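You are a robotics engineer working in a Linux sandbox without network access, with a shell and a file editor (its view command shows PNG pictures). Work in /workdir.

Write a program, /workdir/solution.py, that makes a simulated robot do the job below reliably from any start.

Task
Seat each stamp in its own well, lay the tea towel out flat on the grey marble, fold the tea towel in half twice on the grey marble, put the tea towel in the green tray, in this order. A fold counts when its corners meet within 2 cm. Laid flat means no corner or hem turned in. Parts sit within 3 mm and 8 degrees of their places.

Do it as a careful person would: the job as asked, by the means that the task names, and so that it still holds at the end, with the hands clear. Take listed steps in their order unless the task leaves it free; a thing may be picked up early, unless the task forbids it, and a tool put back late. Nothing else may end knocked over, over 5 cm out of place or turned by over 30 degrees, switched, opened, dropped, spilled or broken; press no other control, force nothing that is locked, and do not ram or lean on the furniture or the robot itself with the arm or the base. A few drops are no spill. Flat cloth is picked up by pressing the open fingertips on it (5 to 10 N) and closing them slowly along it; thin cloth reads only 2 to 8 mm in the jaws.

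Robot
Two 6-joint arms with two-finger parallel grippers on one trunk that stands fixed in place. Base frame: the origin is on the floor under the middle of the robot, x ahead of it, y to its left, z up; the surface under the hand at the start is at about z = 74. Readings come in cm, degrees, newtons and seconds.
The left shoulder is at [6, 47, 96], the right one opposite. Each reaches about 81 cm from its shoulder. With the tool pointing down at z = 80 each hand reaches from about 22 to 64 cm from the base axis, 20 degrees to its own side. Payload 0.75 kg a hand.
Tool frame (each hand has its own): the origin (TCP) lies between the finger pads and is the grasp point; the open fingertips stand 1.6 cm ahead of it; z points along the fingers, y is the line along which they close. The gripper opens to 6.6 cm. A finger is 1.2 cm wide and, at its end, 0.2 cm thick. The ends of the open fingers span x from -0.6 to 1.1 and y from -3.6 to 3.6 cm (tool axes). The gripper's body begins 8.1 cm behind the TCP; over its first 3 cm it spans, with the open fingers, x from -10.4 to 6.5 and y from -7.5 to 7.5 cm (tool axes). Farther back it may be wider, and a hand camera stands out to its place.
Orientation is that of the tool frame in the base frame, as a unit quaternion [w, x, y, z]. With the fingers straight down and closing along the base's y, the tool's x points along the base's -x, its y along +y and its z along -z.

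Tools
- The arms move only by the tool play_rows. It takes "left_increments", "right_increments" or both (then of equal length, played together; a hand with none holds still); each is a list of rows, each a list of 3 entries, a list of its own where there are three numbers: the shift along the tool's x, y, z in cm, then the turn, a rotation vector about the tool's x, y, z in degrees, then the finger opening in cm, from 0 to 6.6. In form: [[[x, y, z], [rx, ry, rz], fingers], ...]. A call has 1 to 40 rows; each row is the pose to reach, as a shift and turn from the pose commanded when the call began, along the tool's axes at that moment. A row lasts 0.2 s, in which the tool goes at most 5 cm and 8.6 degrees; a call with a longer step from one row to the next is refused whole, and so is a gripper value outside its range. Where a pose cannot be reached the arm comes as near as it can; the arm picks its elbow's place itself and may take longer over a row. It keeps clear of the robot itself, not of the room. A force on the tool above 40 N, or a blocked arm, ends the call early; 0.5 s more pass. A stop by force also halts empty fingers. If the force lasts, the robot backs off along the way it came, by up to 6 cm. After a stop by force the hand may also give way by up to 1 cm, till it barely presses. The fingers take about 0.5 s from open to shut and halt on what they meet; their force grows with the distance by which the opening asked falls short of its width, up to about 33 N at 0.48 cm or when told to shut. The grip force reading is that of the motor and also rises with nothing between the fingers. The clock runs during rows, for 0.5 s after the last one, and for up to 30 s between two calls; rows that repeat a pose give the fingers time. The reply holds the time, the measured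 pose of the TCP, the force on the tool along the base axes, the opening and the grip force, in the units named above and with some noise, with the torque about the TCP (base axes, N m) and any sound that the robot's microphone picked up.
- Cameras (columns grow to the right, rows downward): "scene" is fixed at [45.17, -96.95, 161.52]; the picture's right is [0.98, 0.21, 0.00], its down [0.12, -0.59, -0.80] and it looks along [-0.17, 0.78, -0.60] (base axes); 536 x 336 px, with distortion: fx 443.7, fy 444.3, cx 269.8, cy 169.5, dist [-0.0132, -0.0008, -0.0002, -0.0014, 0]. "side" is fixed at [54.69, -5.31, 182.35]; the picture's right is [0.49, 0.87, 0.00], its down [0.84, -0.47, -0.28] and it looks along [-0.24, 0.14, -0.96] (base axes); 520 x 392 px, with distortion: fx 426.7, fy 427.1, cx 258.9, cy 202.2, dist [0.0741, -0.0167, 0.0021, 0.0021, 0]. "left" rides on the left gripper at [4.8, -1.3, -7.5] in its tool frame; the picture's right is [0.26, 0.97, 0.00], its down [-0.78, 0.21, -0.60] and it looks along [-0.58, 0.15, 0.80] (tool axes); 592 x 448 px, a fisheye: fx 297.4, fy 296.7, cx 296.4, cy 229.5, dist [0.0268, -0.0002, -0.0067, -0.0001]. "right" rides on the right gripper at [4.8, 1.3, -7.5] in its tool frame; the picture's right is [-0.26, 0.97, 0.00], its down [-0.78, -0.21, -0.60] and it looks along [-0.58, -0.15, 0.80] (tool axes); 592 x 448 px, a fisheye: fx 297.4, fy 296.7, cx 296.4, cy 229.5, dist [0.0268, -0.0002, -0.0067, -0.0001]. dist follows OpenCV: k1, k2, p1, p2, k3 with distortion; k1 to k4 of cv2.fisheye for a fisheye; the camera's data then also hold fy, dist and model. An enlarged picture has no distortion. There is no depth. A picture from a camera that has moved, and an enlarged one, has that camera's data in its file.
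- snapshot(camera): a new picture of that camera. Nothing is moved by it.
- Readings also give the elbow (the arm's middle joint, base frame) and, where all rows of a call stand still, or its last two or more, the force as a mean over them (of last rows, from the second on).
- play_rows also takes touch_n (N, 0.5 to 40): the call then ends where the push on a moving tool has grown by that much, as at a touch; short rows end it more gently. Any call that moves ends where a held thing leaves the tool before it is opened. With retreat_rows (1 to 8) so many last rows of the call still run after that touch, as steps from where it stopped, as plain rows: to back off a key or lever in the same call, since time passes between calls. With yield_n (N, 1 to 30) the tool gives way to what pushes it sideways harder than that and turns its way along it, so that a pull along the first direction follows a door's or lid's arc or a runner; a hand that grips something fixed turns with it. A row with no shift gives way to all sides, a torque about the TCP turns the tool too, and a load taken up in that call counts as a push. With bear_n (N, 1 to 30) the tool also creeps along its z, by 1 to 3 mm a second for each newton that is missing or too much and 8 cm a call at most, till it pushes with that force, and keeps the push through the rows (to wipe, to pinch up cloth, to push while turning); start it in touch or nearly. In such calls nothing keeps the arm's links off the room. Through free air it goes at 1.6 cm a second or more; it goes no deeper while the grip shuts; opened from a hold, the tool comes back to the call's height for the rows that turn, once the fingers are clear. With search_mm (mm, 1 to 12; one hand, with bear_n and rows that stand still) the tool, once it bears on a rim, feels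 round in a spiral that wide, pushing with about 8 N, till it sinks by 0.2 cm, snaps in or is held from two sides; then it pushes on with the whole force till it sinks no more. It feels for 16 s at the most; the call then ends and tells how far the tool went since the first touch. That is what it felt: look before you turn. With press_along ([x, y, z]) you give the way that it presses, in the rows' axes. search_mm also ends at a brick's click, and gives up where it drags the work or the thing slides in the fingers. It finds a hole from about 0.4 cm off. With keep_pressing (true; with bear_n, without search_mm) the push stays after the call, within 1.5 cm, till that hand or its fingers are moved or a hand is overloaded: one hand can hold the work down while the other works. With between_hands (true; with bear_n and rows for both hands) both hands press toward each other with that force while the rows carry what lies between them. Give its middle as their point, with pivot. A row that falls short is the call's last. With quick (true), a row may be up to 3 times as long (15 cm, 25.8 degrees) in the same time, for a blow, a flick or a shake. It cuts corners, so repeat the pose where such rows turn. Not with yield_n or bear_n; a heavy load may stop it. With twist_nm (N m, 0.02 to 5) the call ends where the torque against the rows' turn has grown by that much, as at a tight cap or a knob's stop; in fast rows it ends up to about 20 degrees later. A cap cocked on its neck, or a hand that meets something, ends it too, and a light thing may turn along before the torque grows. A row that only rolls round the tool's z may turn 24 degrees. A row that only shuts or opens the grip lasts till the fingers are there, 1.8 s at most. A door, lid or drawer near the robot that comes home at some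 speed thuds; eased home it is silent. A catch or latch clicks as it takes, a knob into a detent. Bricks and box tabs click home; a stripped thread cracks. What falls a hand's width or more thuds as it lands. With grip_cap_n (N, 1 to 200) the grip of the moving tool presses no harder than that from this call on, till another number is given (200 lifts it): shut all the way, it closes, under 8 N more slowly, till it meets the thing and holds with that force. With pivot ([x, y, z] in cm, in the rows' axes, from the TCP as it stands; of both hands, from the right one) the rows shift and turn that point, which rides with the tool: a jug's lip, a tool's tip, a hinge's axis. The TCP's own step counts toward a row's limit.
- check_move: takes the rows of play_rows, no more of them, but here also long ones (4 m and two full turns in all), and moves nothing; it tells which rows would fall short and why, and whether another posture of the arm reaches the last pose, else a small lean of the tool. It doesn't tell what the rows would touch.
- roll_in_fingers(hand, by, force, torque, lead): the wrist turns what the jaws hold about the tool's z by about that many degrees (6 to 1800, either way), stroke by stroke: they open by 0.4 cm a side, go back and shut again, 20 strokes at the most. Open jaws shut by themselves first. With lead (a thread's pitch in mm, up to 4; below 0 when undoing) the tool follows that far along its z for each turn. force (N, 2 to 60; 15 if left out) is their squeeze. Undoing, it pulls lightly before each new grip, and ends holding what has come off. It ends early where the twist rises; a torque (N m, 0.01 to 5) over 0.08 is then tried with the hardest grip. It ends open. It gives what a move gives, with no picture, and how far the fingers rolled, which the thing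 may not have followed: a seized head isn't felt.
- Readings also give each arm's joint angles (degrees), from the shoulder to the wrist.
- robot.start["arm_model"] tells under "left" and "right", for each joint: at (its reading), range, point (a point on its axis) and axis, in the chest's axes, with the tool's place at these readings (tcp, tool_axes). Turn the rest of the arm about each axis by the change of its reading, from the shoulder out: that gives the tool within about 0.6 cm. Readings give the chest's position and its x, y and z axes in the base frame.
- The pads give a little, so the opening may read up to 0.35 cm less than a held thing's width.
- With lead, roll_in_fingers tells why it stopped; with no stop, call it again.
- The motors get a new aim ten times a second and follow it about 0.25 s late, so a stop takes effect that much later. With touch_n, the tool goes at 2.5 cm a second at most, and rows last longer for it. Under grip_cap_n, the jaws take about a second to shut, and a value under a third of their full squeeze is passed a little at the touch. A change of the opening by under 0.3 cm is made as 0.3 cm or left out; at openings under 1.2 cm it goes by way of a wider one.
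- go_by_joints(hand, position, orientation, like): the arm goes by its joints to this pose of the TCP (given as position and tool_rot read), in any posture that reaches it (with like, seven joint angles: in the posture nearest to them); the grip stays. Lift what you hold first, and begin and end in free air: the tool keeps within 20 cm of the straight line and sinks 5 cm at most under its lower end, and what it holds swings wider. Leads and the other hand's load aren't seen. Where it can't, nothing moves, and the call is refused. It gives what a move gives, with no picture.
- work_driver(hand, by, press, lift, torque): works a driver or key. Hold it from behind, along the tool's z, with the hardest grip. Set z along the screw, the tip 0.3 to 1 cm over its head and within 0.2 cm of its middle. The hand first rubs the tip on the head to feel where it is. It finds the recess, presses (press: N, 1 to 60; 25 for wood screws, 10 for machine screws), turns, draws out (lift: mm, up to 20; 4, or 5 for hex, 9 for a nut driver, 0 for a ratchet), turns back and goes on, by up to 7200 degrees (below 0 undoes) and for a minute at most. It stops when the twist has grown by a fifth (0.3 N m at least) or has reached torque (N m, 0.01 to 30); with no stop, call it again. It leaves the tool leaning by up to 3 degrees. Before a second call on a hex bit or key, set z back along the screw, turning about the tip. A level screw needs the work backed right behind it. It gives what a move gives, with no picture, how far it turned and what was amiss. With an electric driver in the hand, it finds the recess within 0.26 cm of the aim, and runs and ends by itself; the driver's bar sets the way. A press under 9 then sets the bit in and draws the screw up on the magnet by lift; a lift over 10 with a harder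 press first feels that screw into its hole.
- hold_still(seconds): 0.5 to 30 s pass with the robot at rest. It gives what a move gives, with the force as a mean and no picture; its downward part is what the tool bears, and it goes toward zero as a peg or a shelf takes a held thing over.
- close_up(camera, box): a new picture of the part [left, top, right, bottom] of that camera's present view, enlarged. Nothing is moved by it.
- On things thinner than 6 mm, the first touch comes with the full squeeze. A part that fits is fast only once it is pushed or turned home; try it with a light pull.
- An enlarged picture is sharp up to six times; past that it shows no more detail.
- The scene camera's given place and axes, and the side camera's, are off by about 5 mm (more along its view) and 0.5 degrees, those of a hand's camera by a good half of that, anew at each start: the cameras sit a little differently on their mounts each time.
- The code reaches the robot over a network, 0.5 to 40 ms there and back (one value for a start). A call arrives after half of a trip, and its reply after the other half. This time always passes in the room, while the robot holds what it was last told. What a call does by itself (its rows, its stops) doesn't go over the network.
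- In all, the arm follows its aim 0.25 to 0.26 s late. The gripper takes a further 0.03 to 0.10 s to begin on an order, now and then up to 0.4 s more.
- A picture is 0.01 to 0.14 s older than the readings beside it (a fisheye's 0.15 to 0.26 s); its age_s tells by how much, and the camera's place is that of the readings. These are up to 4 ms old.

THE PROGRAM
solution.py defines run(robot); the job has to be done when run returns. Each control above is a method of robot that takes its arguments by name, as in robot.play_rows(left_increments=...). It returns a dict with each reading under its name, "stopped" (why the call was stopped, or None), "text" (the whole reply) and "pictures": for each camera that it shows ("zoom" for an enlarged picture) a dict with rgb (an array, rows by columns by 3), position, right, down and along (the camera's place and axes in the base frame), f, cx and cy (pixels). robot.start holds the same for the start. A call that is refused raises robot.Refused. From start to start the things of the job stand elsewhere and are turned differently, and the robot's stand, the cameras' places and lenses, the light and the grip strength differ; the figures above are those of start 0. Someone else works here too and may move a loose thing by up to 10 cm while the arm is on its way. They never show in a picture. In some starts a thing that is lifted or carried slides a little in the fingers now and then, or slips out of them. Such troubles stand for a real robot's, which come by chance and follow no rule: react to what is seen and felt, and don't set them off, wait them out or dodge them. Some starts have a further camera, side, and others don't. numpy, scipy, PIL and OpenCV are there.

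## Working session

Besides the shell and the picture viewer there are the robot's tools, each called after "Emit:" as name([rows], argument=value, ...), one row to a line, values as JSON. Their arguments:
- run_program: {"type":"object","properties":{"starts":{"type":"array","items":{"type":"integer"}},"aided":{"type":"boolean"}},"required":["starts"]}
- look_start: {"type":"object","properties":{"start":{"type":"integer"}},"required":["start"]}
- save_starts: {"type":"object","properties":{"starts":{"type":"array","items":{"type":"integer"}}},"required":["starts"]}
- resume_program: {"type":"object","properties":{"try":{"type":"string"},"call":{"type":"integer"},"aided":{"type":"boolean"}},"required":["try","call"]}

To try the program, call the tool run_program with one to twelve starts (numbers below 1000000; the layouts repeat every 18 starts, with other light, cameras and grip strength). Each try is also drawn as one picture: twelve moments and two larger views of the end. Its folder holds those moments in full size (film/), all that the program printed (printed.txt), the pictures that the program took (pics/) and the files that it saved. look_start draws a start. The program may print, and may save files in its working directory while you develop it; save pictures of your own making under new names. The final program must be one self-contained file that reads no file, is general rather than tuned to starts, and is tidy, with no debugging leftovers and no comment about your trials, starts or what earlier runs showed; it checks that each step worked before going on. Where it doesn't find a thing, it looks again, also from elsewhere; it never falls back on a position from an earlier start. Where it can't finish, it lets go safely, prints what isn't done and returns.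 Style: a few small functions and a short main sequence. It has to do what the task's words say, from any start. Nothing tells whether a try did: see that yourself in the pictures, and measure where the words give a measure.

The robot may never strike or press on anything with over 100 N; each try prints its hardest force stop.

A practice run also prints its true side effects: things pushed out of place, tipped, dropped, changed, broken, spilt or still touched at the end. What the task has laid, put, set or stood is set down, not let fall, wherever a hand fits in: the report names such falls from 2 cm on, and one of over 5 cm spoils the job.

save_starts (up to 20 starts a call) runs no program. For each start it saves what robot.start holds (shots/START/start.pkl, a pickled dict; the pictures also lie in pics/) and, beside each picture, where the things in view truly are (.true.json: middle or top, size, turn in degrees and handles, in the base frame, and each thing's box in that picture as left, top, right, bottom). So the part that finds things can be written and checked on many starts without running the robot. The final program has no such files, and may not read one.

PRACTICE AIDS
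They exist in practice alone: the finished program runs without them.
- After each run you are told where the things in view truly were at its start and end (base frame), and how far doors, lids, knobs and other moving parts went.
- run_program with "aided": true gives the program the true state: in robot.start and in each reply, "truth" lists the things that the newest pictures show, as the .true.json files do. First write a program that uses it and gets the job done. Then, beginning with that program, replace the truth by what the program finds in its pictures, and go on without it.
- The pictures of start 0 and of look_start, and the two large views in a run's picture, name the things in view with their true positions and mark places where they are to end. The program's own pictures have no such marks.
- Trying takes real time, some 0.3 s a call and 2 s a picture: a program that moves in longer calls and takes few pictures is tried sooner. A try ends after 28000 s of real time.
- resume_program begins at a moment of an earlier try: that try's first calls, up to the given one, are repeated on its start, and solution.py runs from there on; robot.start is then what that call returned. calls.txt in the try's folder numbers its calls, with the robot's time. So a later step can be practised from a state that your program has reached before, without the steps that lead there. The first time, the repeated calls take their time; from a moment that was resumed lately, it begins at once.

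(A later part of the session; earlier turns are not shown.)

```bash
cd /workdir && ls dev dev/src && wc -l dev/src/* && python3 -W ignore dev/uv.py runs/083_start* 2>&1 | tail -60
```

```text
dev:
__pycache__
brief.py
build.py
cal1.py
cal2.py
cal3.py
cal4.py
chain.py
chain2.py
chain3.py
col1.py
col2.py
colours.py
dbg.py
ed.py
ev1.py
f2geo.py
f2pred.py
f2stage.py
flats.py
fr1.py
geo1.py
geo2.py
gt.pkl
h1.py
h2.py
h3.py
h4.py
hems.py
lab.py
layouts.py
lib.py
main.py
midline.py
mock.py
mont.py
shear.py
skew.py
src
src_051
src_053
src_064
src_067
src_069
src_070
src_071
src_072
src_073
src_077
src_079
src_080
src_082
t1.py
t2.py
t3.py
t4.py
uv.py
zoom.py

dev/src:
a_core.py
b_stampsee.py
c_stamps.py
d_clothsee.py
e_cloth.py
f_fold.py
g_run.py
  427 dev/src/a_core.py
  154 dev/src/b_stampsee.py
  214 dev/src/c_stamps.py
  153 dev/src/d_clothsee.py
  444 dev/src/e_cloth.py
  214 dev/src/f_fold.py
   40 dev/src/g_run.py
 1646 total
083/124 f+1 h+1 OS e -0.6 +0.2 s -0.1 +0.7 z 0.3/0.2 0.0/0.2 | F2 d +0.8 -0.1 m -0.4 h +0.1 e' -0.9 +0.6 MAX 1.3/1.4 | tray d +0.5 +0.6 m +0.1 h -0.1 e' -0.8 +0.4 MAX 0.9/1.0
083/125 f-1 h+1 R  e -0.6 -0.4 s -0.9 -0.9 z 0.9/0.1 0.2/0.8 | F2 d +0.2 +2.5 m -0.9 h -0.5 e' -0.9 -0.7 MAX 2.6/2.6 | tray d +0.0 +0.8 m +0.0 h -0.3 e' -0.8 -1.2 MAX 1.4/2.7
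083/129 f+1 h+1 OS e -0.5 +0.4 s -0.4 +0.4 z 0.8/0.5 0.0/0.4 | F2 d +2.2 -0.1 m +0.6 h -0.9 e' -1.3 +0.7 MAX 2.6/2.6 | tray d +1.5 +0.1 m +2.0 h -1.0 e' -0.8 +0.6 MAX 3.2/3.2
083/130 f+1 h+1 O  e -0.2 -0.2 s +0.3 +1.0 z 0.3/0.4 0.0/0.2 | F2 d +0.4 +1.6 m +0.0 h -0.2 e' -0.2 -0.7 MAX 1.7/1.8 | tray d +0.0 +1.5 m +0.0 h -0.1 e' -0.3 -0.6 MAX 1.6/1.7
083/131 f+1 h+1 OS e +0.0 +0.4 s -0.1 +0.9 z 0.0/0.3 0.0/0.2 | F2 d +1.4 +1.4 m +0.0 h -0.5 e' +0.0 -0.1 MAX 1.5/1.6 | tray d +0.7 +1.4 m +0.4 h -0.3 e' +0.1 +0.3 MAX 1.5/1.5
083/132 f+1 h+1 OS e -0.3 +0.1 s -0.1 +0.8 z 0.5/0.5 0.0/0.2 | F2 d +0.9 +1.3 m +0.2 h -0.5 e' -0.3 -0.2 MAX 1.5/1.7 | tray d +0.2 +1.3 m +0.6 h -0.6 e' -0.3 -0.3 MAX 1.7/1.8
083/133 f+1 h+1 OS e -0.3 +0.4 s -0.3 +0.6 z 0.8/0.5 0.0/0.2 | F2 d +1.2 +0.3 m -0.0 h -0.3 e' -0.7 +0.4 MAX 1.4/1.4 | tray d +0.8 +0.6 m +0.4 h -0.4 e' -0.6 +0.4 MAX 1.2/1.6
083/135 f+1 h+1 OS e -0.2 +0.2 s -0.8 +0.6 z 0.7/0.8 0.0/0.2 | F2 d +1.6 +0.6 m +0.7 h -2.1 e' -1.0 +0.0 MAX 3.2/3.2 | tray d +1.6 +0.6 m +1.4 h -1.9 e' -0.8 +0.1 MAX 3.4/3.4
083/136 f-1 h+1 R  e -0.9 +1.1 s -2.5 -2.0 z 0.6/0.1 0.0/0.4 | F2 d -0.9 +4.5 m -0.3 h +0.2 e' +0.7 -1.6 MAX 4.8/4.8 | tray d -1.6 +4.6 m +0.0 h +0.4 e' +0.7 -2.4 MAX 5.2/5.7
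083/137 f+1 h+1 OS e -0.4 -0.0 s -0.3 +0.7 z 0.7/0.7 0.0/0.2 | F2 d +0.6 +1.4 m +0.1 h -0.2 e' -0.2 -0.9 MAX 1.7/1.7 | tray d +0.1 +1.3 m +0.4 h -0.2 e' -0.1 -0.5 MAX 1.4/1.5
083/138 f+1 h+1 O  e -0.3 -0.1 s -0.1 +0.6 z 0.7/0.9 0.0/0.7 | F2 d +0.7 +1.3 m -1.2 h +0.8 e' +0.1 -0.7 MAX 2.5/2.5 | tray d +0.1 +1.4 m -0.5 h +0.8 e' +0.2 -0.5 MAX 1.6/1.6
```

```bash
cd /workdir && cat dev/src/f_fold.py dev/src/g_run.py
```

```text
# ---------------------------------------------------------------- folding the towel

SCOOP_LEAN = 42


def ridge_turn(site, hand, spot, yaw, least=0):
    """The turn with which a hand pinches up a ridge along a bearing, leaning clear of the robot's body; None if it cannot."""
    most = min(8.7 * (spot[0] - site.edge - 5.3), 40 if hand == "right" else 26)
    return pinch_turn(hand, spot, yaw, [yaw], min(least, most), most)


def slant_for(site, spot, square, most):
    """The least yaw to the left of square to the hems with which the right hand can pinch at a spot, or else the greatest."""
    return next((square + slant for slant in range(9, most, 2) if ridge_turn(site, "right", spot, square + slant) is not None), square + most)


def take_line(arms, site, near, far, yaw, width, force):
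    """Pinch up a ridge at both ends of a fold's line at once, and ease it off the marble."""
    ends, turns = {"left": far, "right": near}, {"left": ridge_turn(site, "left", far, yaw)}
    if turns["left"] is not None:
        turns["right"] = ridge_turn(site, "right", near, yaw, max(lean_of(turns["left"]) - 6, 18))
    if turns.get("right") is None:
        raise Trouble("the towel lies out of reach")
    for hand in HANDS:
        arms.jump(hand, *tips_at(hand, at(ends[hand] - 2 * SIGN[hand] * way(yaw), TABLE + 9), yaw, 12 * (hand == "right"))[:2])
    empty = HANDS[::-1]
    for opening in (width, min(width + 0.8, OPEN), min(width + 1.6, OPEN)):
        for hand in empty:
            point = at(ends[hand], TABLE + 0.75) - turns[hand].apply(TIPS)
            arms.move(hand, point + [0, 0, 3.5], turns[hand], opening)
            arms.lower_onto(hand, point, turns[hand], within=0.08)
        HOOK[0]("hover", ends)
        pinch(arms, empty, force, 6)
        HOOK[0]("ridge")
        lift(arms, empty, by=1.2)
        empty = [hand for hand in empty if not holds_cloth(arms, hand)]
        if not empty:
            return
    raise Trouble("the fingers did not catch the towel")


def on_middle(towel, spot, outward, hem):
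    """The place on the towel's middle line, beside the white stripe nearest to a spot, just inside the hem that lies outward."""
    outward = towel.stripe_way(spot, outward)
    side = way(bearing(outward) + 90)
    beside = side * np.sign(side @ hem) * WHITE_STRIPE / 2
    spot = towel.end_of(spot, outward) - 2.2 * outward
    return towel.white_stripe(spot - beside, side) + beside


def close_view(arms, hand, spot):
    return Towel([view_from_above(arms, hand, spot, 88, 0, box(spot, 8))], spot - 10, spot + 10)


def middle_line(towel, hem):
    """For each hand its end of the line across the towel's middle, as measured from the left edge."""
    middle = towel.places.mean(0)
    across = towel.stripe_way(middle, [1, 0])
    along = way(bearing(across) + 90)
    middle = towel.end_of(middle, along) - BLUE_LENGTH / 2 * along
    return {hand: on_middle(towel, middle - SIGN[hand] * 12 * across, -SIGN[hand] * across, hem * along) for hand in HANDS}


def tug(arms, site, towel, shift):
    """Swing the towel round by the near part of its right hem, which may then lie on the board."""
    _, far, near, _ = towel.quadrilateral()
    hem = unit(far - near)
    spot, yaw = near + 4.5 * hem + 1.5 * way(bearing(hem) + 90), bearing(hem) + 90
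    grip = reach_for(site, "right", np.maximum(spot, [0, site.low + 1]), yaw)
    arms.park("left")
    arms.jump("right", *tips_at("right", at(spot, TABLE + 12), yaw)[:2])
    if not grip or not pick_up(arms, "right", *grip, 4.2, astride=0.3):
        raise Trouble("the hem of the towel was not caught")
    stages = (0.3, 3.5), (0.9, 4.5), (1, 2.3)
    carry(arms, {"right": [tips_at("right", at(spot + share * shift, TABLE + z), yaw + 1.5 * share * norm(shift)) for share, z in stages]}, 1.2)
    let_go(arms, "right")


def bring_into_reach(arms, site, towel, hem):
    """Shift the flat towel as little as will let the right hand reach the near end of its middle line; gives that line's ends."""
    for _ in range(4):
        ends = middle_line(towel, hem)
        near, square = ends["right"], bearing(ends["left"] - ends["right"])
        shifts = [vec(max(site.edge + 8.5 - near[0], 0) * (by > 0), -by) for by in np.arange(0, 14, 0.5)]
        shift = next((shift for shift in shifts if slant_for(site, near + shift + [0, 0.6], square, 21) < square + 21), shifts[-1])
        if not shift.any():
            return ends
        if shift[1] < -4.5:
            tug(arms, site, towel, shift[1] * vec(-0.75, 0.9))
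        else:
            slide(arms, "right", np.maximum(near - [0, 7], [site.edge + 7, site.low + 2]), shift - [0, 0.7])
        towel = survey(arms, site, 11)
    raise Trouble("the towel could not be brought into reach")


def carry_line(arms, span, stages, lean=0, tilt=0, step=1.8, **options):
    """Take the line between the hands through stages of its middle, its bearing and its height.
    The hands lean from their shoulders, but the right one along the line if a tilt is given."""
    def stop(hand, middle, line, z):
        leaning = (tilt, line) if tilt and hand == "right" else (lean,)
        return tips_at(hand, at(middle - SIGN[hand] * span / 2 * way(line), TABLE + z), line, *leaning)
    carry(arms, {hand: [stop(hand, *stage) for stage in stages] for hand in HANDS}, step, **options)


def raise_line(arms, near, far, height, place, turned, lean=0, tilt=0):
    """Lift the towel by a line until it hangs double, and take that line to a place, turned to a bearing."""
    middle, line = (near + far) / 2, bearing(far - near)
    carry_line(arms, norm(far - near), [(middle, line, 6), (middle - [0, tilt / 9], line, height)], 0, tilt)
    carry_line(arms, norm(far - near), [((middle + place) / 2, (line + turned) / 2, height), (place, turned, height)], lean, tilt)


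def lay_outward(arms, site, near, far, depth, lane, reach, tilt=0):
    """Hang the doubled towel before the worktop, and draw it up over the edge until its fold is so far from that."""
    raise_line(arms, near, far, depth + 3.5, vec(site.edge + 10, lane), 90, 12, tilt)
    carry_line(arms, norm(far - near), [(vec(site.edge + x, lane), 90, z) for x, z in over_edge(depth, reach)], 12, tilt)
    let_go(arms, *HANDS, ahead=(2, 0))
    return vec(site.edge + reach - depth / 2 + 1, lane)


def lay_rightward(arms, site, near, far):
    """Lay the doubled towel down with a brisk pull from the left, so that its fold faces the right hand."""
    span, end = norm(far - near), max(site.low + 2.5, 1)
    x = site.edge + 7 + span / 2
    raise_line(arms, near, far, 23.5, vec(x, end + 24), 0)
    arms.wait(1.5)
    carry_line(arms, span, [(vec(x, end + y), 0, z) for y, z in ((19.5, 21.6), (14, 18.3), (8.5, 13), (3.5, 6.5))], step=14, quick=True)
    carry_line(arms, span, [(vec(x, end), 0, 1.4)])
    let_go(arms, *HANDS, ahead=(0, -1.5))
    return vec(x, end + 10)


def see_folded(arms, site, near, size, hand="left", yaw=0):
    arms.park(OTHER[hand])
    picture = overlook(arms, hand, box(near, np.divide(size, 2) + 2), yaw)
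    return Towel([picture], np.maximum(near - 20, [0, site.low - 1]), near + 20, TABLE + 0.3)


def fold_across(arms, site, towel):
    """Bring the short edges of the flat towel together; gives how it then lies, and the way its fold faces."""
    hem = towel.hem_end()
    ends = bring_into_reach(arms, site, towel, hem)
    square = bearing(ends["left"] - ends["right"])
    for hand in HANDS:
        ends[hand] = on_middle(close_view(arms, hand, ends[hand]), ends[hand], -SIGN[hand] * way(square), hem * way(square + 90))
    near, line = ends["right"] + 0.3 * way(square + 90), unit(ends["left"] - ends["right"])
    yaw = slant_for(site, near, square, 25)
    fars = ends["left"] + 0.65 * way(square + 90) - np.outer(np.arange(0, 8, 0.5), line)
    far = next((far for far in fars if ridge_turn(site, "left", far, yaw) is not None), fars[-1])
    take_line(arms, site, near, far, yaw, 3.4, 8)
    far = far + max(WIDTH - 3.8 - norm(ends["left"] - near), 0) * line
    lane = max(site.low + WIDTH / 2 + 2.4, 3)
    if lane < 10 and not RIGHTWARD[0]:
        middle, facing = lay_outward(arms, site, near, far, LENGTH / 2 - 1.2, lane, 26.5), 0
    else:
        middle, facing = lay_rightward(arms, site, near, far), -90
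    return see_folded(arms, site, middle, (LENGTH / 2, WIDTH)[::1 if facing == 0 else -1]), facing, hem


def second_line(arms, site, half, facing, hem):
    """The ends of the line across the doubled towel, whose fold faces along a bearing: at its hems and at that fold.
    The hand that is to pinch the hems finds their middle with its own camera."""
    a, b, c, d = half.quadrilateral(facing + 90)
    crest, hems = sorted([(a + b) / 2, (c + d) / 2], key=lambda spot: -spot @ way(facing))
    ahead = unit(unit(crest - hems) + way(bearing(half.stripe_way((crest + hems) / 2, way(facing + 90), 9)) - 90))
    spot, side = hems + (3 - (hem > 0)) * ahead, way(bearing(ahead) + (90 if facing == 0 else -90))
    view = see_folded(arms, site, spot, np.abs(WIDTH * side) + 4, "right" if facing == 0 else "left", facing)
    HOOK[0]("middle", (view.end_of(spot, side) + view.end_of(spot, -side)) / 2 - spot)
    spot = (view.end_of(spot, side) + view.end_of(spot, -side)) / 2 + BIAS[0] * side
    return spot, spot + 17 * ahead


def fold_along(arms, site, half, facing, hem):
    """Fold the doubled towel once more, square to its first fold."""
    near, far = second_line(arms, site, half, facing, hem)[::1 if facing == 0 else -1]
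    take_line(arms, site, near, far, bearing(far - near), 6.4, FORCE[0])
    lane = min(site.marble[1] - 3, 13)
    middle = lay_outward(arms, site, near, far - 0.3 * unit(far - near), WIDTH / 2 - 2.5, lane, 17.5, 18)
    return see_folded(arms, site, middle, (WIDTH / 2, LENGTH / 2))


def scooping(line, lean=SCOOP_LEAN):
    """The turn of the left hand that slants down toward a fold from along a bearing."""
    return tool(line - 90, lean, line + 180)


def scoop(arms, crest, line, depth, width=3.6):
    """Slide the lower finger of the slanting left hand under a fold, coming from along a bearing, and shut the fingers."""
    turn = scooping(line)
    lower = turn.apply(TIPS + [0, width / 2, 0])
    path = [(at(crest + out * way(line), TABLE + z) - lower, turn, width) for out, z in ((2, 8), (2, 1.5), (1.2, 0.2), (-depth, 0.2))]
    arms.jump("left", *path[0][:2])
    arms.follow({"left": path[:2]})
    arms.follow({"left": path[2:]}, step=0.5)
    arms.follow({"left": [(arms.goal("left")[0] + share * 0.6 * turn.apply([0, width / 2, 0]), None, width * (1 - share))
                          for share in (0.25, 0.5, 0.75, 1, 1, 1)]})
    HOOK[0]("shut")
    return lift(arms, ["left"], by=2)


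def put_in_tray(arms, site, packet):
    """Draw the folded towel by the middle of its last fold round toward the tray, and over the rim into it."""
    site.tray, site.tray_turn = find_tray(arms, site.tray)
    middle, _, _, across = packet.frame()
    crest, line, ahead = packet.end_of(middle, across), bearing(across), site.tray_turn + 90
    skew = next((skew for skew in range(0, 60, 5) if room(
        "left", at(crest + 2 * way(line + skew), TABLE + 2) - scooping(line + skew).apply(TIPS), scooping(line + skew)) > 8), 60)
    if not any(scoop(arms, crest, line + skew, depth) for depth in (1.0, 1.8, 2.6)):
        raise Trouble("the folded towel was not caught")
    path = [(crest + [1.5, 2], 3, 12), (crest + [4, 8], 3, 42), (site.tray - 20 * way(ahead) + [2, 0], 4, ahead - 15),
            (site.tray - 10 * way(ahead), 7, ahead), (site.tray, 5, ahead), (site.tray + 6.3 * way(ahead), 2.2, ahead)]
    turns = [scooping(toward + skew, lean) for (_, _, toward), lean in zip(path, [SCOOP_LEAN] * 5 + [25])]
    carry(arms, {"left": [(at(place, TABLE + z) - turn.apply(TIPS), turn, None) for (place, z, _), turn in zip(path, turns)]}, 1.5)
    arms.follow({"left": [(None, None, 1.2)] * 3 + [(arms.goal("left")[0] - turns[-1].apply([0, 0, 6]), None, None)]}, step=1)
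    return Towel([overlook(arms, "left", box(site.tray, TRAY / 2 + 1), -90)], site.tray - 18, site.tray + 18, TRAY_FLOOR + 0.3)
# ---------------------------------------------------------------- the job

def fold_and_put_away(arms, site):
    """One go at the towel, from however it lies."""
    towel = spread(arms, site)
    half, facing, hem = fold_across(arms, site, towel)
    if half.misfit(WIDTH, LENGTH / 2 - 0.6) > 3.5:
        raise Trouble("the first fold came out crooked")
    packet = fold_along(arms, site, half, facing, hem)
    if packet.misfit(LENGTH / 2 - 0.3, WIDTH / 2 + 0.3) > 3.5:
        raise Trouble("the second fold came out crooked")
    put_in_tray(arms, site, packet)


def put_towel_away(arms):
    """Spread the towel, fold it and lay it in the tray, anew if a step fails. True once that is done."""
    site = Site(arms)
    for _ in range(2):
        try:
            fold_and_put_away(arms, site)
            return True
        except Trouble as trouble:
            print(f"{trouble}; starting anew")
            set_down(arms, site)
    return False


def run(robot):
    arms, undone = Arms(robot), ["the stamps", "the towel"]
    try:
        calibrate(arms)
        undone[:1] = [f"the {name} stamp" for name in seat_stamps(arms)]
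        if put_towel_away(arms):
            undone.pop()
    except (Trouble, robot.Refused) as trouble:
        print(trouble)
    for hand in HANDS:
        arms.fingers(hand, OPEN, OPEN)
        arms.park(hand)
    print("not done: " + ", ".join(undone) if undone else "done")
```

```bash
cd /workdir && cat dev/src/e_cloth.py
```

```text
# ---------------------------------------------------------------- handling cloth

TIPS = vec(0.25, 0, FINGERTIP)
INWARD = {"left": -90, "right": 90}
INSET = 1.2
OVER_BODY = 11
BLUE_LENGTH = LENGTH - WHITE_STRIPE
SPAN = BLUE_LENGTH - 2 * INSET


def box(middle, half):
    return np.array([at(middle + np.multiply(half, signs), TABLE) for signs in itertools.product((-1, 0, 1), repeat=2)])


def out_of_view(arms, hand, pose, points):
    """By how many pixels points would lie outside of the picture or behind the fingertips, with the tool at this pose."""
    camera = carried(arms.camera(hand), arms.pose(hand), pose)
    tips = project(camera, pose[0] + pose[1].apply([[1.1, -3.3, FINGERTIP], [1.1, 3.3, FINGERTIP]]))
    spots = project(camera, points)
    return max(0, -3 * spots.min(), (spots[:, 1] - np.polyval(np.polyfit(*tips.T, 1), spots[:, 0])).max())


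def overlook(arms, hand, points, yaw=0):
    """A picture of these points, from as low and as nearly overhead as will show them best."""
    centre, yaw, views = points.mean(0)[:2], yaw + 15 * SIGN[hand], []
    for height, back in itertools.product(range(87, 130, 5), range(-2, 24, 3)):
        place = at(centre - back * way(yaw) - max(height - 93, 0) / 2.5 * way(heading(hand, centre)), height)
        turn = upright(hand, place, yaw)
        if room(hand, place, turn) >= 5 and place[0] > 10:
            views.append((out_of_view(arms, hand, (place, turn), points), place, turn))
            if views[-1][0] == 0:
                break
    if not views:
        raise Trouble("there is no place to look from")
    arms.fingers(hand, OPEN)
    arms.jump(hand, *min(views, key=lambda view: view[0])[1:])
    return arms.look(hand, points)


def find_tray(arms, near):
    for offset in ((0, 0), (0, 0), (0, 14), (0, -16), (0, -32)):
        seen = see_tray(overlook(arms, "left", box(near + offset, TRAY / 2 + 3), -90))
        if seen and np.abs(seen[1] - TRAY).max() < 1.5:
            return seen[0], seen[2]
        near = seen[0] if seen else near
    raise Trouble("the green tray was not found")


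class Site:
    """Where the marble and the tray are, and the stretch of marble that the tray leaves free."""

    def __init__(self, arms):
        arms.park("right")
        sightings = []
        for y in (15, 30, 0, -15):
            sightings.append(see_marble(overlook(arms, "left", box(vec(41, y), MARBLE / 2 + 2))))
            self.marble, contrast = max(sightings, key=lambda seen: seen[1])
            if contrast > 0.12:
                break
        self.tray, self.tray_turn = find_tray(arms, self.marble + [0, 32])
        self.edge = self.marble[0] - MARBLE[0] / 2 - 2
        self.low = self.marble[1] - MARBLE[1] / 2
        rim = placed(box(vec(0, 0), TRAY / 2 - [1, 0]), np.r_[self.tray, 0, self.tray_turn, 0, 0])[:, 1].min()
        self.middle = min(self.low + LENGTH / 2 + 1.3, (self.low + rim) / 2)

    def off_tray(self, places):
        """How far outside of the tray's rim places are."""
        return (np.abs((places - self.tray) @ np.transpose([way(self.tray_turn), way(self.tray_turn + 90)])) - TRAY / 2).max(-1)

    def is_open(self, spot):
        """Whether the fingers can come down on the worktop here."""
        return spot[0] > self.edge + 5.6 and spot[1] > self.low + 0.3 and self.off_tray(spot) > 1


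def survey(arms, site, beyond=0.5):
    """The towel as it lies on the marble, and up to some cm beyond that on the board."""
    if not holds_cloth(arms, "right"):
        arms.park("right")
    pictures = [overlook(arms, "left", box(site.marble + [side * 10.5, -beyond / 2], (10.5, (MARBLE[1] + beyond) / 2 + 1))) for side in (-1, 1)]
    return Towel(pictures, site.marble - MARBLE / 2 - [6, beyond], site.marble + MARBLE / 2 + 6)


def tips_at(hand, point, yaw=None, lean=0, toward=None):
    """The stop of a path that has the fingertips at a point."""
    turn = upright(hand, point + [0, 0, FINGERTIP], yaw, lean, toward)
    return point - turn.apply(TIPS), turn, None


def tips_of(pose):
    return pose[0] + pose[1].apply(TIPS)


def yaw_of(turn):
    """The yaw that a tool would have if it were set upright."""
    x, y, _, _ = turn.as_quat()
    return wrap(2 * np.degrees(np.arctan2(-x, y)))


def lean_of(turn):
    return np.degrees(np.arccos(min(-turn.apply([0, 0, 1])[2], 1)))


def carry(arms, paths, step=2.0, **options):
    """Follow paths with cloth in the hands."""
    if not arms.follow(paths, step, **options):
        raise Trouble("the arms were held up")
    if not all(holds_cloth(arms, hand) for hand in paths):
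        raise Trouble("the towel slipped out of the fingers")


def holds_cloth(arms, hand):
    return arms.grip[hand] == 0 and arms.gap(hand) > 0.07


def pinch_turn(hand, spot, yaw, towards, least=0, most=40):
    """The most upright turn, leaning toward one of these bearings, with which the fingertips reach a spot."""
    turns = (tool(yaw, lean, toward) for lean in np.arange(least, most + 1, 2) for toward in towards)
    return next((turn for turn in turns if room(hand, at(spot, TABLE) - turn.apply(TIPS), turn) >= 4), None)


def come_down(arms, hand, spot, turn, width, astride=0):
    """Bring the open fingertips just over a spot. Unless they are to stand astride something so many cm high,
    they come down shut and open at the bottom, which pushes overhanging folds aside."""
    point = at(spot - 0.3 * way(heading(hand, spot)), TABLE + 0.6 + astride) - turn.apply(TIPS)
    over = point + [0, 0, 5]
    high = at(over, max(arms.goal(hand)[0][2], over[2]))
    coming = turn if room(hand, high, turn) >= 3 else upright(hand, high, yaw_of(turn))
    arms.follow({hand: [(high, coming, width if astride else 0.6), (over, turn, None)]})
    if not arms.sink(hand, point, 1.3 + astride):
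        raise Trouble("the fingers met something beside the towel")
    arms.fingers(hand, width, width)


def levelled(arms, hand):
    """Motor angles that roll the hand until its fingertips stand equally low."""
    point, turn = arms.motor_pose(hand)
    return inverse(hand, point, turn * Rot.from_rotvec([arms.pose(hand)[1].apply([0, 1, 0])[2], 0, 0]), arms.sent[hand])


def pinch(arms, hands, force, wait=5):
    """Press the open fingertips evenly on the cloth, and close them along it."""
    press = dict(bear_n=force, press_along=unit(sum(arms.goal(hand)[1].inv().apply([0, 0, -1]) for hand in hands)).tolist())
    arms.send({hand: [np.r_[arms.sent[hand], arms.grip[hand]]] * wait for hand in hands}, **press)
    for _ in range(3):
        if all(abs(arms.pose(hand)[1].apply([0, 1, 0])[2]) < 0.003 for hand in hands):
            break
        arms.send({hand: [np.r_[levelled(arms, hand), arms.grip[hand]]] * 2 for hand in hands}, **press)
    HOOK[0]("pressed")
    for _ in range(3):
        if arms.send({hand: [np.r_[arms.sent[hand], share * arms.gap(hand)] for share in (0.67, 0.33, 0, 0)] for hand in hands}, **press):
            break
    arms.grip.update(dict.fromkeys(hands, 0))


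def lift(arms, hands, by=3):
    """Raise the pinched cloth a little. False if a hand comes up empty."""
    arms.follow({hand: [(arms.goal(hand)[0] + [0, 0, by], None, None)] for hand in hands}, step=1)
    for hand in HANDS:
        arms.recover_aim(hand)
    return all(holds_cloth(arms, hand) for hand in hands)


def pick_up(arms, hand, spot, turn, width, astride=0):
    """Pinch the cloth at a spot and lift it. False if the hand comes up empty."""
    come_down(arms, hand, spot, turn, width, astride)
    pinch(arms, [hand], min(2 * width, 10), 5 + round(4 * astride))
    return lift(arms, [hand])


def slide(arms, hand, spot, shift):
    """Press on the towel with shut fingers, and draw it a little way along."""
    start, stop = at(spot, TABLE - 0.2), at(spot + shift, TABLE - 0.2)
    arms.park(OTHER[hand])
    arms.fingers(hand, 0)
    arms.jump(hand, *tips_at(hand, start + [0, 0, 10])[:2])
    arms.follow({hand: [tips_at(hand, point) for point in (start + [0, 0, 2], start, stop, stop + [0, 0, 3])]}, step=1.2)
    arms.follow({hand: [(*tips_at(hand, stop + [0, 0, 12])[:2], OPEN)]})


def let_go(arms, *hands, ahead=(0, 0)):
    """Open the fingers and draw them off the cloth, over the edge that they held."""
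    def stop(hand, by, lean):
        return tips_at(hand, tips_of(arms.goal(hand)) + by, yaw_of(arms.goal(hand)[1]), lean)[:2]
    arms.follow({hand: [(None, None, 2.0)] * 3 + [(*stop(hand, at(ahead, 1.2), lean_of(arms.goal(hand)[1])), None)] for hand in hands}, step=0.8)
    arms.follow({hand: [(*stop(hand, vec(0, -3 * SIGN[hand], 8), 10), OPEN)] for hand in hands})


def set_down(arms, site):
    """Lower whatever the hands still hold onto the marble, and open them."""
    holding = [hand for hand in HANDS if holds_cloth(arms, hand)]
    for hand in HANDS:
        if hand not in holding:
            arms.follow({hand: [(None, None, 3.0), (at(arms.goal(hand)[0], max(arms.goal(hand)[0][2], 88)), None, OPEN)]})
            arms.park(hand)
    if holding:
        places = {"left": vec(38, site.middle + 8), "right": vec(34, site.low + 10)}
        arms.follow({hand: [tips_at(hand, at(places[hand], z), INWARD[hand]) for z in (100, TABLE + 5)] for hand in holding})
        let_go(arms, *holding)


# ---------------------------------------------------------------- spreading the towel

def long_hem_grip(corner, width):
    """Spot and yaw for fingers that close across the long hem at a corner."""
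    return corner.place + INSET * corner.along + (width / 2 - 0.5) * corner.across, bearing(corner.along)


def short_hem_grip(corner, width):
    """The same across the short hem, which needs only a narrow strip to lie free."""
    return corner.place + (width / 2 - 0.7) * corner.along + 0.95 * corner.across, bearing(corner.across) - 10


def reach_for(site, hand, spot, yaw):
    """Spot and turn for a pinch; None if that is out of reach."""
    yaw = heading(hand, spot) + np.clip(wrap(yaw - heading(hand, spot)), -167, 167)
    turn = pinch_turn(hand, spot, yaw, [yaw, yaw + 180])
    return (spot, turn) if turn is not None and site.is_open(spot) else None


def take_corner(arms, site, hand, near, reach, suits, grip=long_hem_grip, senses=(1, -1)):
    """Pick up the best corner that a close look shows within some cm of a place; gives it, or None."""
    for width in (3.4 if grip is short_hem_grip else 3.9, 4.4, 5.0):
        for _ in range(3):
            picture = view_from_above(arms, hand, near, 89 + reach / 2, 0, box(near, reach + 6))
            corners = [c for c in Towel([picture], near - reach - 8, near + reach + 8).corners(senses)
                       if c.score > 0.4 and norm(c.place - near) < reach and suits(c) and reach_for(site, hand, *grip(c, width))]
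            if not corners:
                return None
            corner, centred = corners[0], norm(corners[0].place - near) < 4
            near, reach = corner.place, 5
            if centred:
                break
        if pick_up(arms, hand, *reach_for(site, hand, *grip(corner, width)), width) and arms.gap(hand) > 0.135:
            return corner
        arms.fingers(hand, OPEN)
    return None


def take_first_corner(arms, site, towel):
    """Pick the towel up with the left hand by a corner from which the short hem runs to the left of the long one."""
    def suits(corner):
        return corner.score > 0.47 and corner.sense > 0
    heaped = len(towel.places) < 0.35 * LENGTH * WIDTH * SCALE ** 2
    leads = [(1.1 if heaped else 0.6, towel.outline[site.off_tray(towel.outline).argmax()])]
    leads += [corner[:2] for corner in towel.corners() if suits(corner)]
    places = [place for _, place in sorted(leads, key=lambda lead: -lead[0]) if norm(place - SHOULDER["left"][:2]) < 70][:3]
    return any(take_corner(arms, site, "left", place, 7, suits, short_hem_grip, [1] if heaped else [1, -1]) for place in places)


def take_fold(arms, site, towel, hand, nearness):
    """Pinch the heaped towel as near to something as the hand can."""
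    for spot in sorted(towel.inner(), key=nearness)[:300]:
        grip = site.off_tray(spot) > 3 and reach_for(site, hand, spot, heading(hand, spot))
        if grip:
            arms.jump(hand, *tips_at(hand, at(spot, TABLE + 14))[:2])
            return pick_up(arms, hand, *grip, 5.5, astride=1.4)
    return False


def pull_off_tray(arms, site, towel):
    """Hold the tray back with the left hand while the right hand draws the towel off its rim."""
    def distance(spot):
        return norm(spot - SHOULDER["right"][:2])
    spot = min(towel.inner(), key=distance)
    if distance(spot) > 65:
        slide(arms, "left", spot, (62 - distance(spot)) * way(heading("right", spot)))
        towel = survey(arms, site)
    arms.park("left")
    if not take_fold(arms, site, towel, "right", distance):
        raise Trouble("the towel could not be drawn off the tray")
    wall = at(site.tray + (TRAY[1] / 2 - 2.2) * way(site.tray_turn + 90), TRAY_FLOOR)
    arms.jump("left", *tips_at("left", wall + [0, 0, 10], site.tray_turn - 90)[:2])
    arms.follow({"left": [tips_at("left", wall + [0, 0, z], site.tray_turn - 90) for z in (3, 0.3)]}, step=1.2)
    arms.follow({"right": [tips_at("right", vec(site.edge + x, site.low + y, TABLE + 6)) for x, y in ((13, 5), (11, -14))]}, step=1.5)
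    HOOK[0]("pulled")
    arms.shift("left", vec(0, 0, 12))
    site.tray, site.tray_turn = find_tray(arms, site.tray)
    arms.park("left")
    carry(arms, {"right": [tips_at("right", vec(site.edge + x, site.low + y, TABLE + z)) for x, y, z in ((10, -4, 14), (18, 14, 12), (22, 9, 2))]})
    let_go(arms, "right")


def trail(arms, site, spin=-42):
    """The left hand lets the towel hang, and draws its lower end up over the worktop's edge; gives about where that end lies."""
    start = vec(site.edge - 2.5, np.clip(site.low + 3, -8, -2))
    here, turn = arms.goal("left")
    before = wrap(yaw_of(turn) - heading("left", here))

    def held(place, z, share=1):
        return tips_at("left", at(place, TABLE + z), heading("left", place) + before + share * (spin - before))
    arms.park("right")
    rise = [held(here, z, 0) for z in (22, 40) if TABLE + z > here[2]]
    carry(arms, {"left": rise + [held(start + [out, 0], 54, share) for out, share in ((12, 0), (5, 0.5), (0, 1))]}, step=3)
    arms.wait(1)
    carry(arms, {"left": [held(start + offset, z) for offset, z in (((0, 0), 45), ((12, 5.6), 42), ((34.5, 28), 31))]})
    return start + [13, 10]


def shake_out(arms, site, towel):
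    """Lift the heap straight up by any fold, and lay it down trailing, which brings out a corner."""
    if not take_fold(arms, site, towel, "left", site.off_tray):
        raise Trouble("the towel could not be picked up")
    trail(arms, site, 0)
    carry(arms, {"left": [tips_at("left", vec(48, site.middle + 6, TABLE + 4), INWARD["left"])]})
    let_go(arms, "left")


def take_tip(arms, site, near):
    """The right hand pinches the towel a little inside of the tip that trails farthest behind the left hand."""
    for width in (3.4, 4.4, 5.4):
        picture = view_from_above(arms, "right", near, 95, 0, box(near, 19))
        towel = Towel([picture], np.maximum(near - 21, [0, site.low - 0.5]), near + 21)
        near = towel.outline[norm(towel.outline - arms.goal("left")[0][:2]).argmax()]
        inward = unit(towel.places[norm(towel.places - near) < 8].mean(0) - near)
        grips = (reach_for(site, "right", spot, heading("right", spot)) for spot in near + np.outer((4.6, 6, 7.5), inward))
        grip = next(filter(None, grips), None)
        if grip and pick_up(arms, "right", *grip, width, astride=0.3):
            return
        arms.fingers("right", OPEN)
    raise Trouble("the trailing tip of the towel was not caught")


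def stretch(arms, right, most, yaws):
    """Hang the towel between the hands and part them until it is taut; gives their distance then."""
    def apart(pose):
        return norm(tips_of(pose("left")) - tips_of(pose("right")))

    def halfway(hand):
        point, turn = arms.goal(hand)
        return tips_at(hand, at((point + ends[hand]) / 2, TABLE + 24), yaws[hand] + wrap(yaw_of(turn) - yaws[hand]) / 2)
    first = np.clip(apart(arms.pose) - 1, 26, most - 5)
    ends = {"right": right, "left": right + [0, first, 0]}
    carry(arms, {hand: [halfway(hand), tips_at(hand, ends[hand], yaws[hand])] for hand in HANDS})
    lags = []
    for span in np.linspace(first, most, int((most - first) / 1.4) + 2)[1:]:
        carry(arms, {"left": [tips_at("left", right + [0, span, 0], yaws["left"])], "right": [(None, None, None)]})
        lags.append(span - apart(arms.pose))
        if lags[-1] > min(lags) + 0.8:
            break
    return apart(arms.pose)


def over_edge(depth, reach):
    """Distances from the worktop's edge, and heights, that draw cloth hanging so deep up over that edge."""
    return [(4, depth + 3), (-4, depth + 2), (-4, max(depth - 3.5, OVER_BODY)), (3, max(depth - 6, OVER_BODY)), (reach - 10, 4.4), (reach, 1.4)]


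def carry_edge(arms, site, right, span, path, yaws, line=90, **options):
    """Take what is stretched between the hands along distances from the worktop's edge, heights and perhaps leans."""
    def stop(hand, x, z, lean=0):
        place = vec(site.edge + x, right) + span * way(line) * (hand == "left")
        return tips_at(hand, at(place, TABLE + max(z, 3.6 * (site.off_tray(place) < 2))), yaws[hand], lean)
    carry(arms, {hand: [stop(hand, *stage) for stage in path] for hand in HANDS}, **options)


def lay_diagonal(arms, site):
    """Lay the towel down double along the diagonal from the corner that the left hand keeps; gives where that is."""
    take_tip(arms, site, trail(arms, site))
    right, yaws = site.low + 3, {"left": -60, "right": 90}
    span = stretch(arms, vec(site.edge + 8, right, TABLE + 33), 45.5, yaws) - 0.6
    carry_edge(arms, site, right, span, over_edge(23.5, 33.5), yaws)
    let_go(arms, "right")
    return tips_of(arms.goal("left"))[:2]


def take_long_edge(arms, site):
    """The right hand takes the other end of the long edge whose corner the left hand holds.
    False, with both hands empty, if that end does not come to lie on top."""
    def suits(corner):
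        chord = kept - corner.place
        return corner.score > 0.48 and corner.sense < 0 and 36 < norm(chord) < 46 and corner.along @ unit(chord) > 0.8
    kept = lay_diagonal(arms, site)
    near = kept + 42 * way(-122)
    towel = Towel([overlook(arms, "right", box(near + [9, 6], 16), 30)], np.maximum(near - 12, [0, site.low - 0.5]), near + 28)
    tip = next(filter(suits, towel.corners()), None)
    on_top = tip and abs(towel.stripe_way(kept - [6, 24], tip.across, 5) @ tip.across) > 0.8
    if on_top and take_corner(arms, site, "right", tip.place, 5, suits):
        return True
    let_go(arms, "left")
    return False


def long_edge(site, towel):
    """Two corners with a whole long edge between them, if the hands can reach them."""
    corners = [corner for corner in towel.corners() if corner.score > 0.6]
    edges = []
    for left, right in itertools.permutations(corners, 2):
        edge, chord = {"right": right, "left": left}, left.place - right.place
        if (abs(norm(chord) - BLUE_LENGTH) < 2.5 and chord[1] > 20 and min(right.along @ unit(chord), -left.along @ unit(chord)) > 0.9
                and right.sense != left.sense and all(reach_for(site, hand, *long_hem_grip(edge[hand], 3.9)) for hand in HANDS)):
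            edges.append(edge)
    return max(edges, key=lambda edge: min(corner.score for corner in edge.values()), default=None)


def lay_flat(arms, site, outward, yaws):
    """Lay the towel down by the long edge that the hands hold, with the same face up as where they took it.
    Toward the robot that takes a brisk pull, so that the lower hem trails when it lands."""
    right = site.middle - LENGTH / 2 + INSET
    span = stretch(arms, vec(site.edge + (8 if outward else 30), right, TABLE + 33), SPAN + 0.3, yaws) - 0.6
    if outward:
        carry_edge(arms, site, right, span, over_edge(26.5, 35), yaws)
    else:
        carry_edge(arms, site, right + 1.4, span, [(41, 33, 52)], yaws, step=1.2)
        arms.wait(1.5)
        carry_edge(arms, site, right + 1.4, span, [(35, 30, 42), (28.5, 25.5, 32), (22, 18, 20), (15.5, 9.5, 8)], yaws, step=14, quick=True)
        carry_edge(arms, site, site.low + 1.4, span, [(9.0, 1.5)], yaws, line=91.8)
    let_go(arms, *HANDS, ahead=(2 if outward else -1.5, 0))


def open_further(arms, site, towel):
    """Do what brings the towel nearer to lying flat."""
    edge = long_edge(site, towel)
    if edge:
        if not all(take_corner(arms, site, hand, corner.place, 4, lambda seen: seen.sense == corner.sense) for hand, corner in edge.items()):
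            raise Trouble("the corners of the towel were not caught")
        lay_flat(arms, site, edge["right"].sense > 0, INWARD)
    elif not take_first_corner(arms, site, towel):
        shake_out(arms, site, towel)
    elif take_long_edge(arms, site):
        lay_flat(arms, site, False, {"left": -10, "right": 90})


def spread(arms, site):
    """Lay the towel out flat; gives how it then lies."""
    on_tray = True
    for attempt in range(ROUNDS[0] + 1):
        towel = survey(arms, site)
        if towel.misfit(BLUE_LENGTH, WIDTH) < 1.5 + 0.1 * attempt:
            return towel
        if attempt == ROUNDS[0]:
            raise Trouble("the towel could not be laid flat")
        try:
            on_tray = on_tray and site.off_tray(towel.places).min() < -0.5
            (pull_off_tray if on_tray else open_further)(arms, site, towel)
        except Trouble as trouble:
            print(f"{trouble}; starting anew")
            set_down(arms, site)


ROUNDS = [2]
FORCE = [10]
BIAS = [0.25]
RIGHTWARD = [False]
HOOK = [lambda *tag: None]
```

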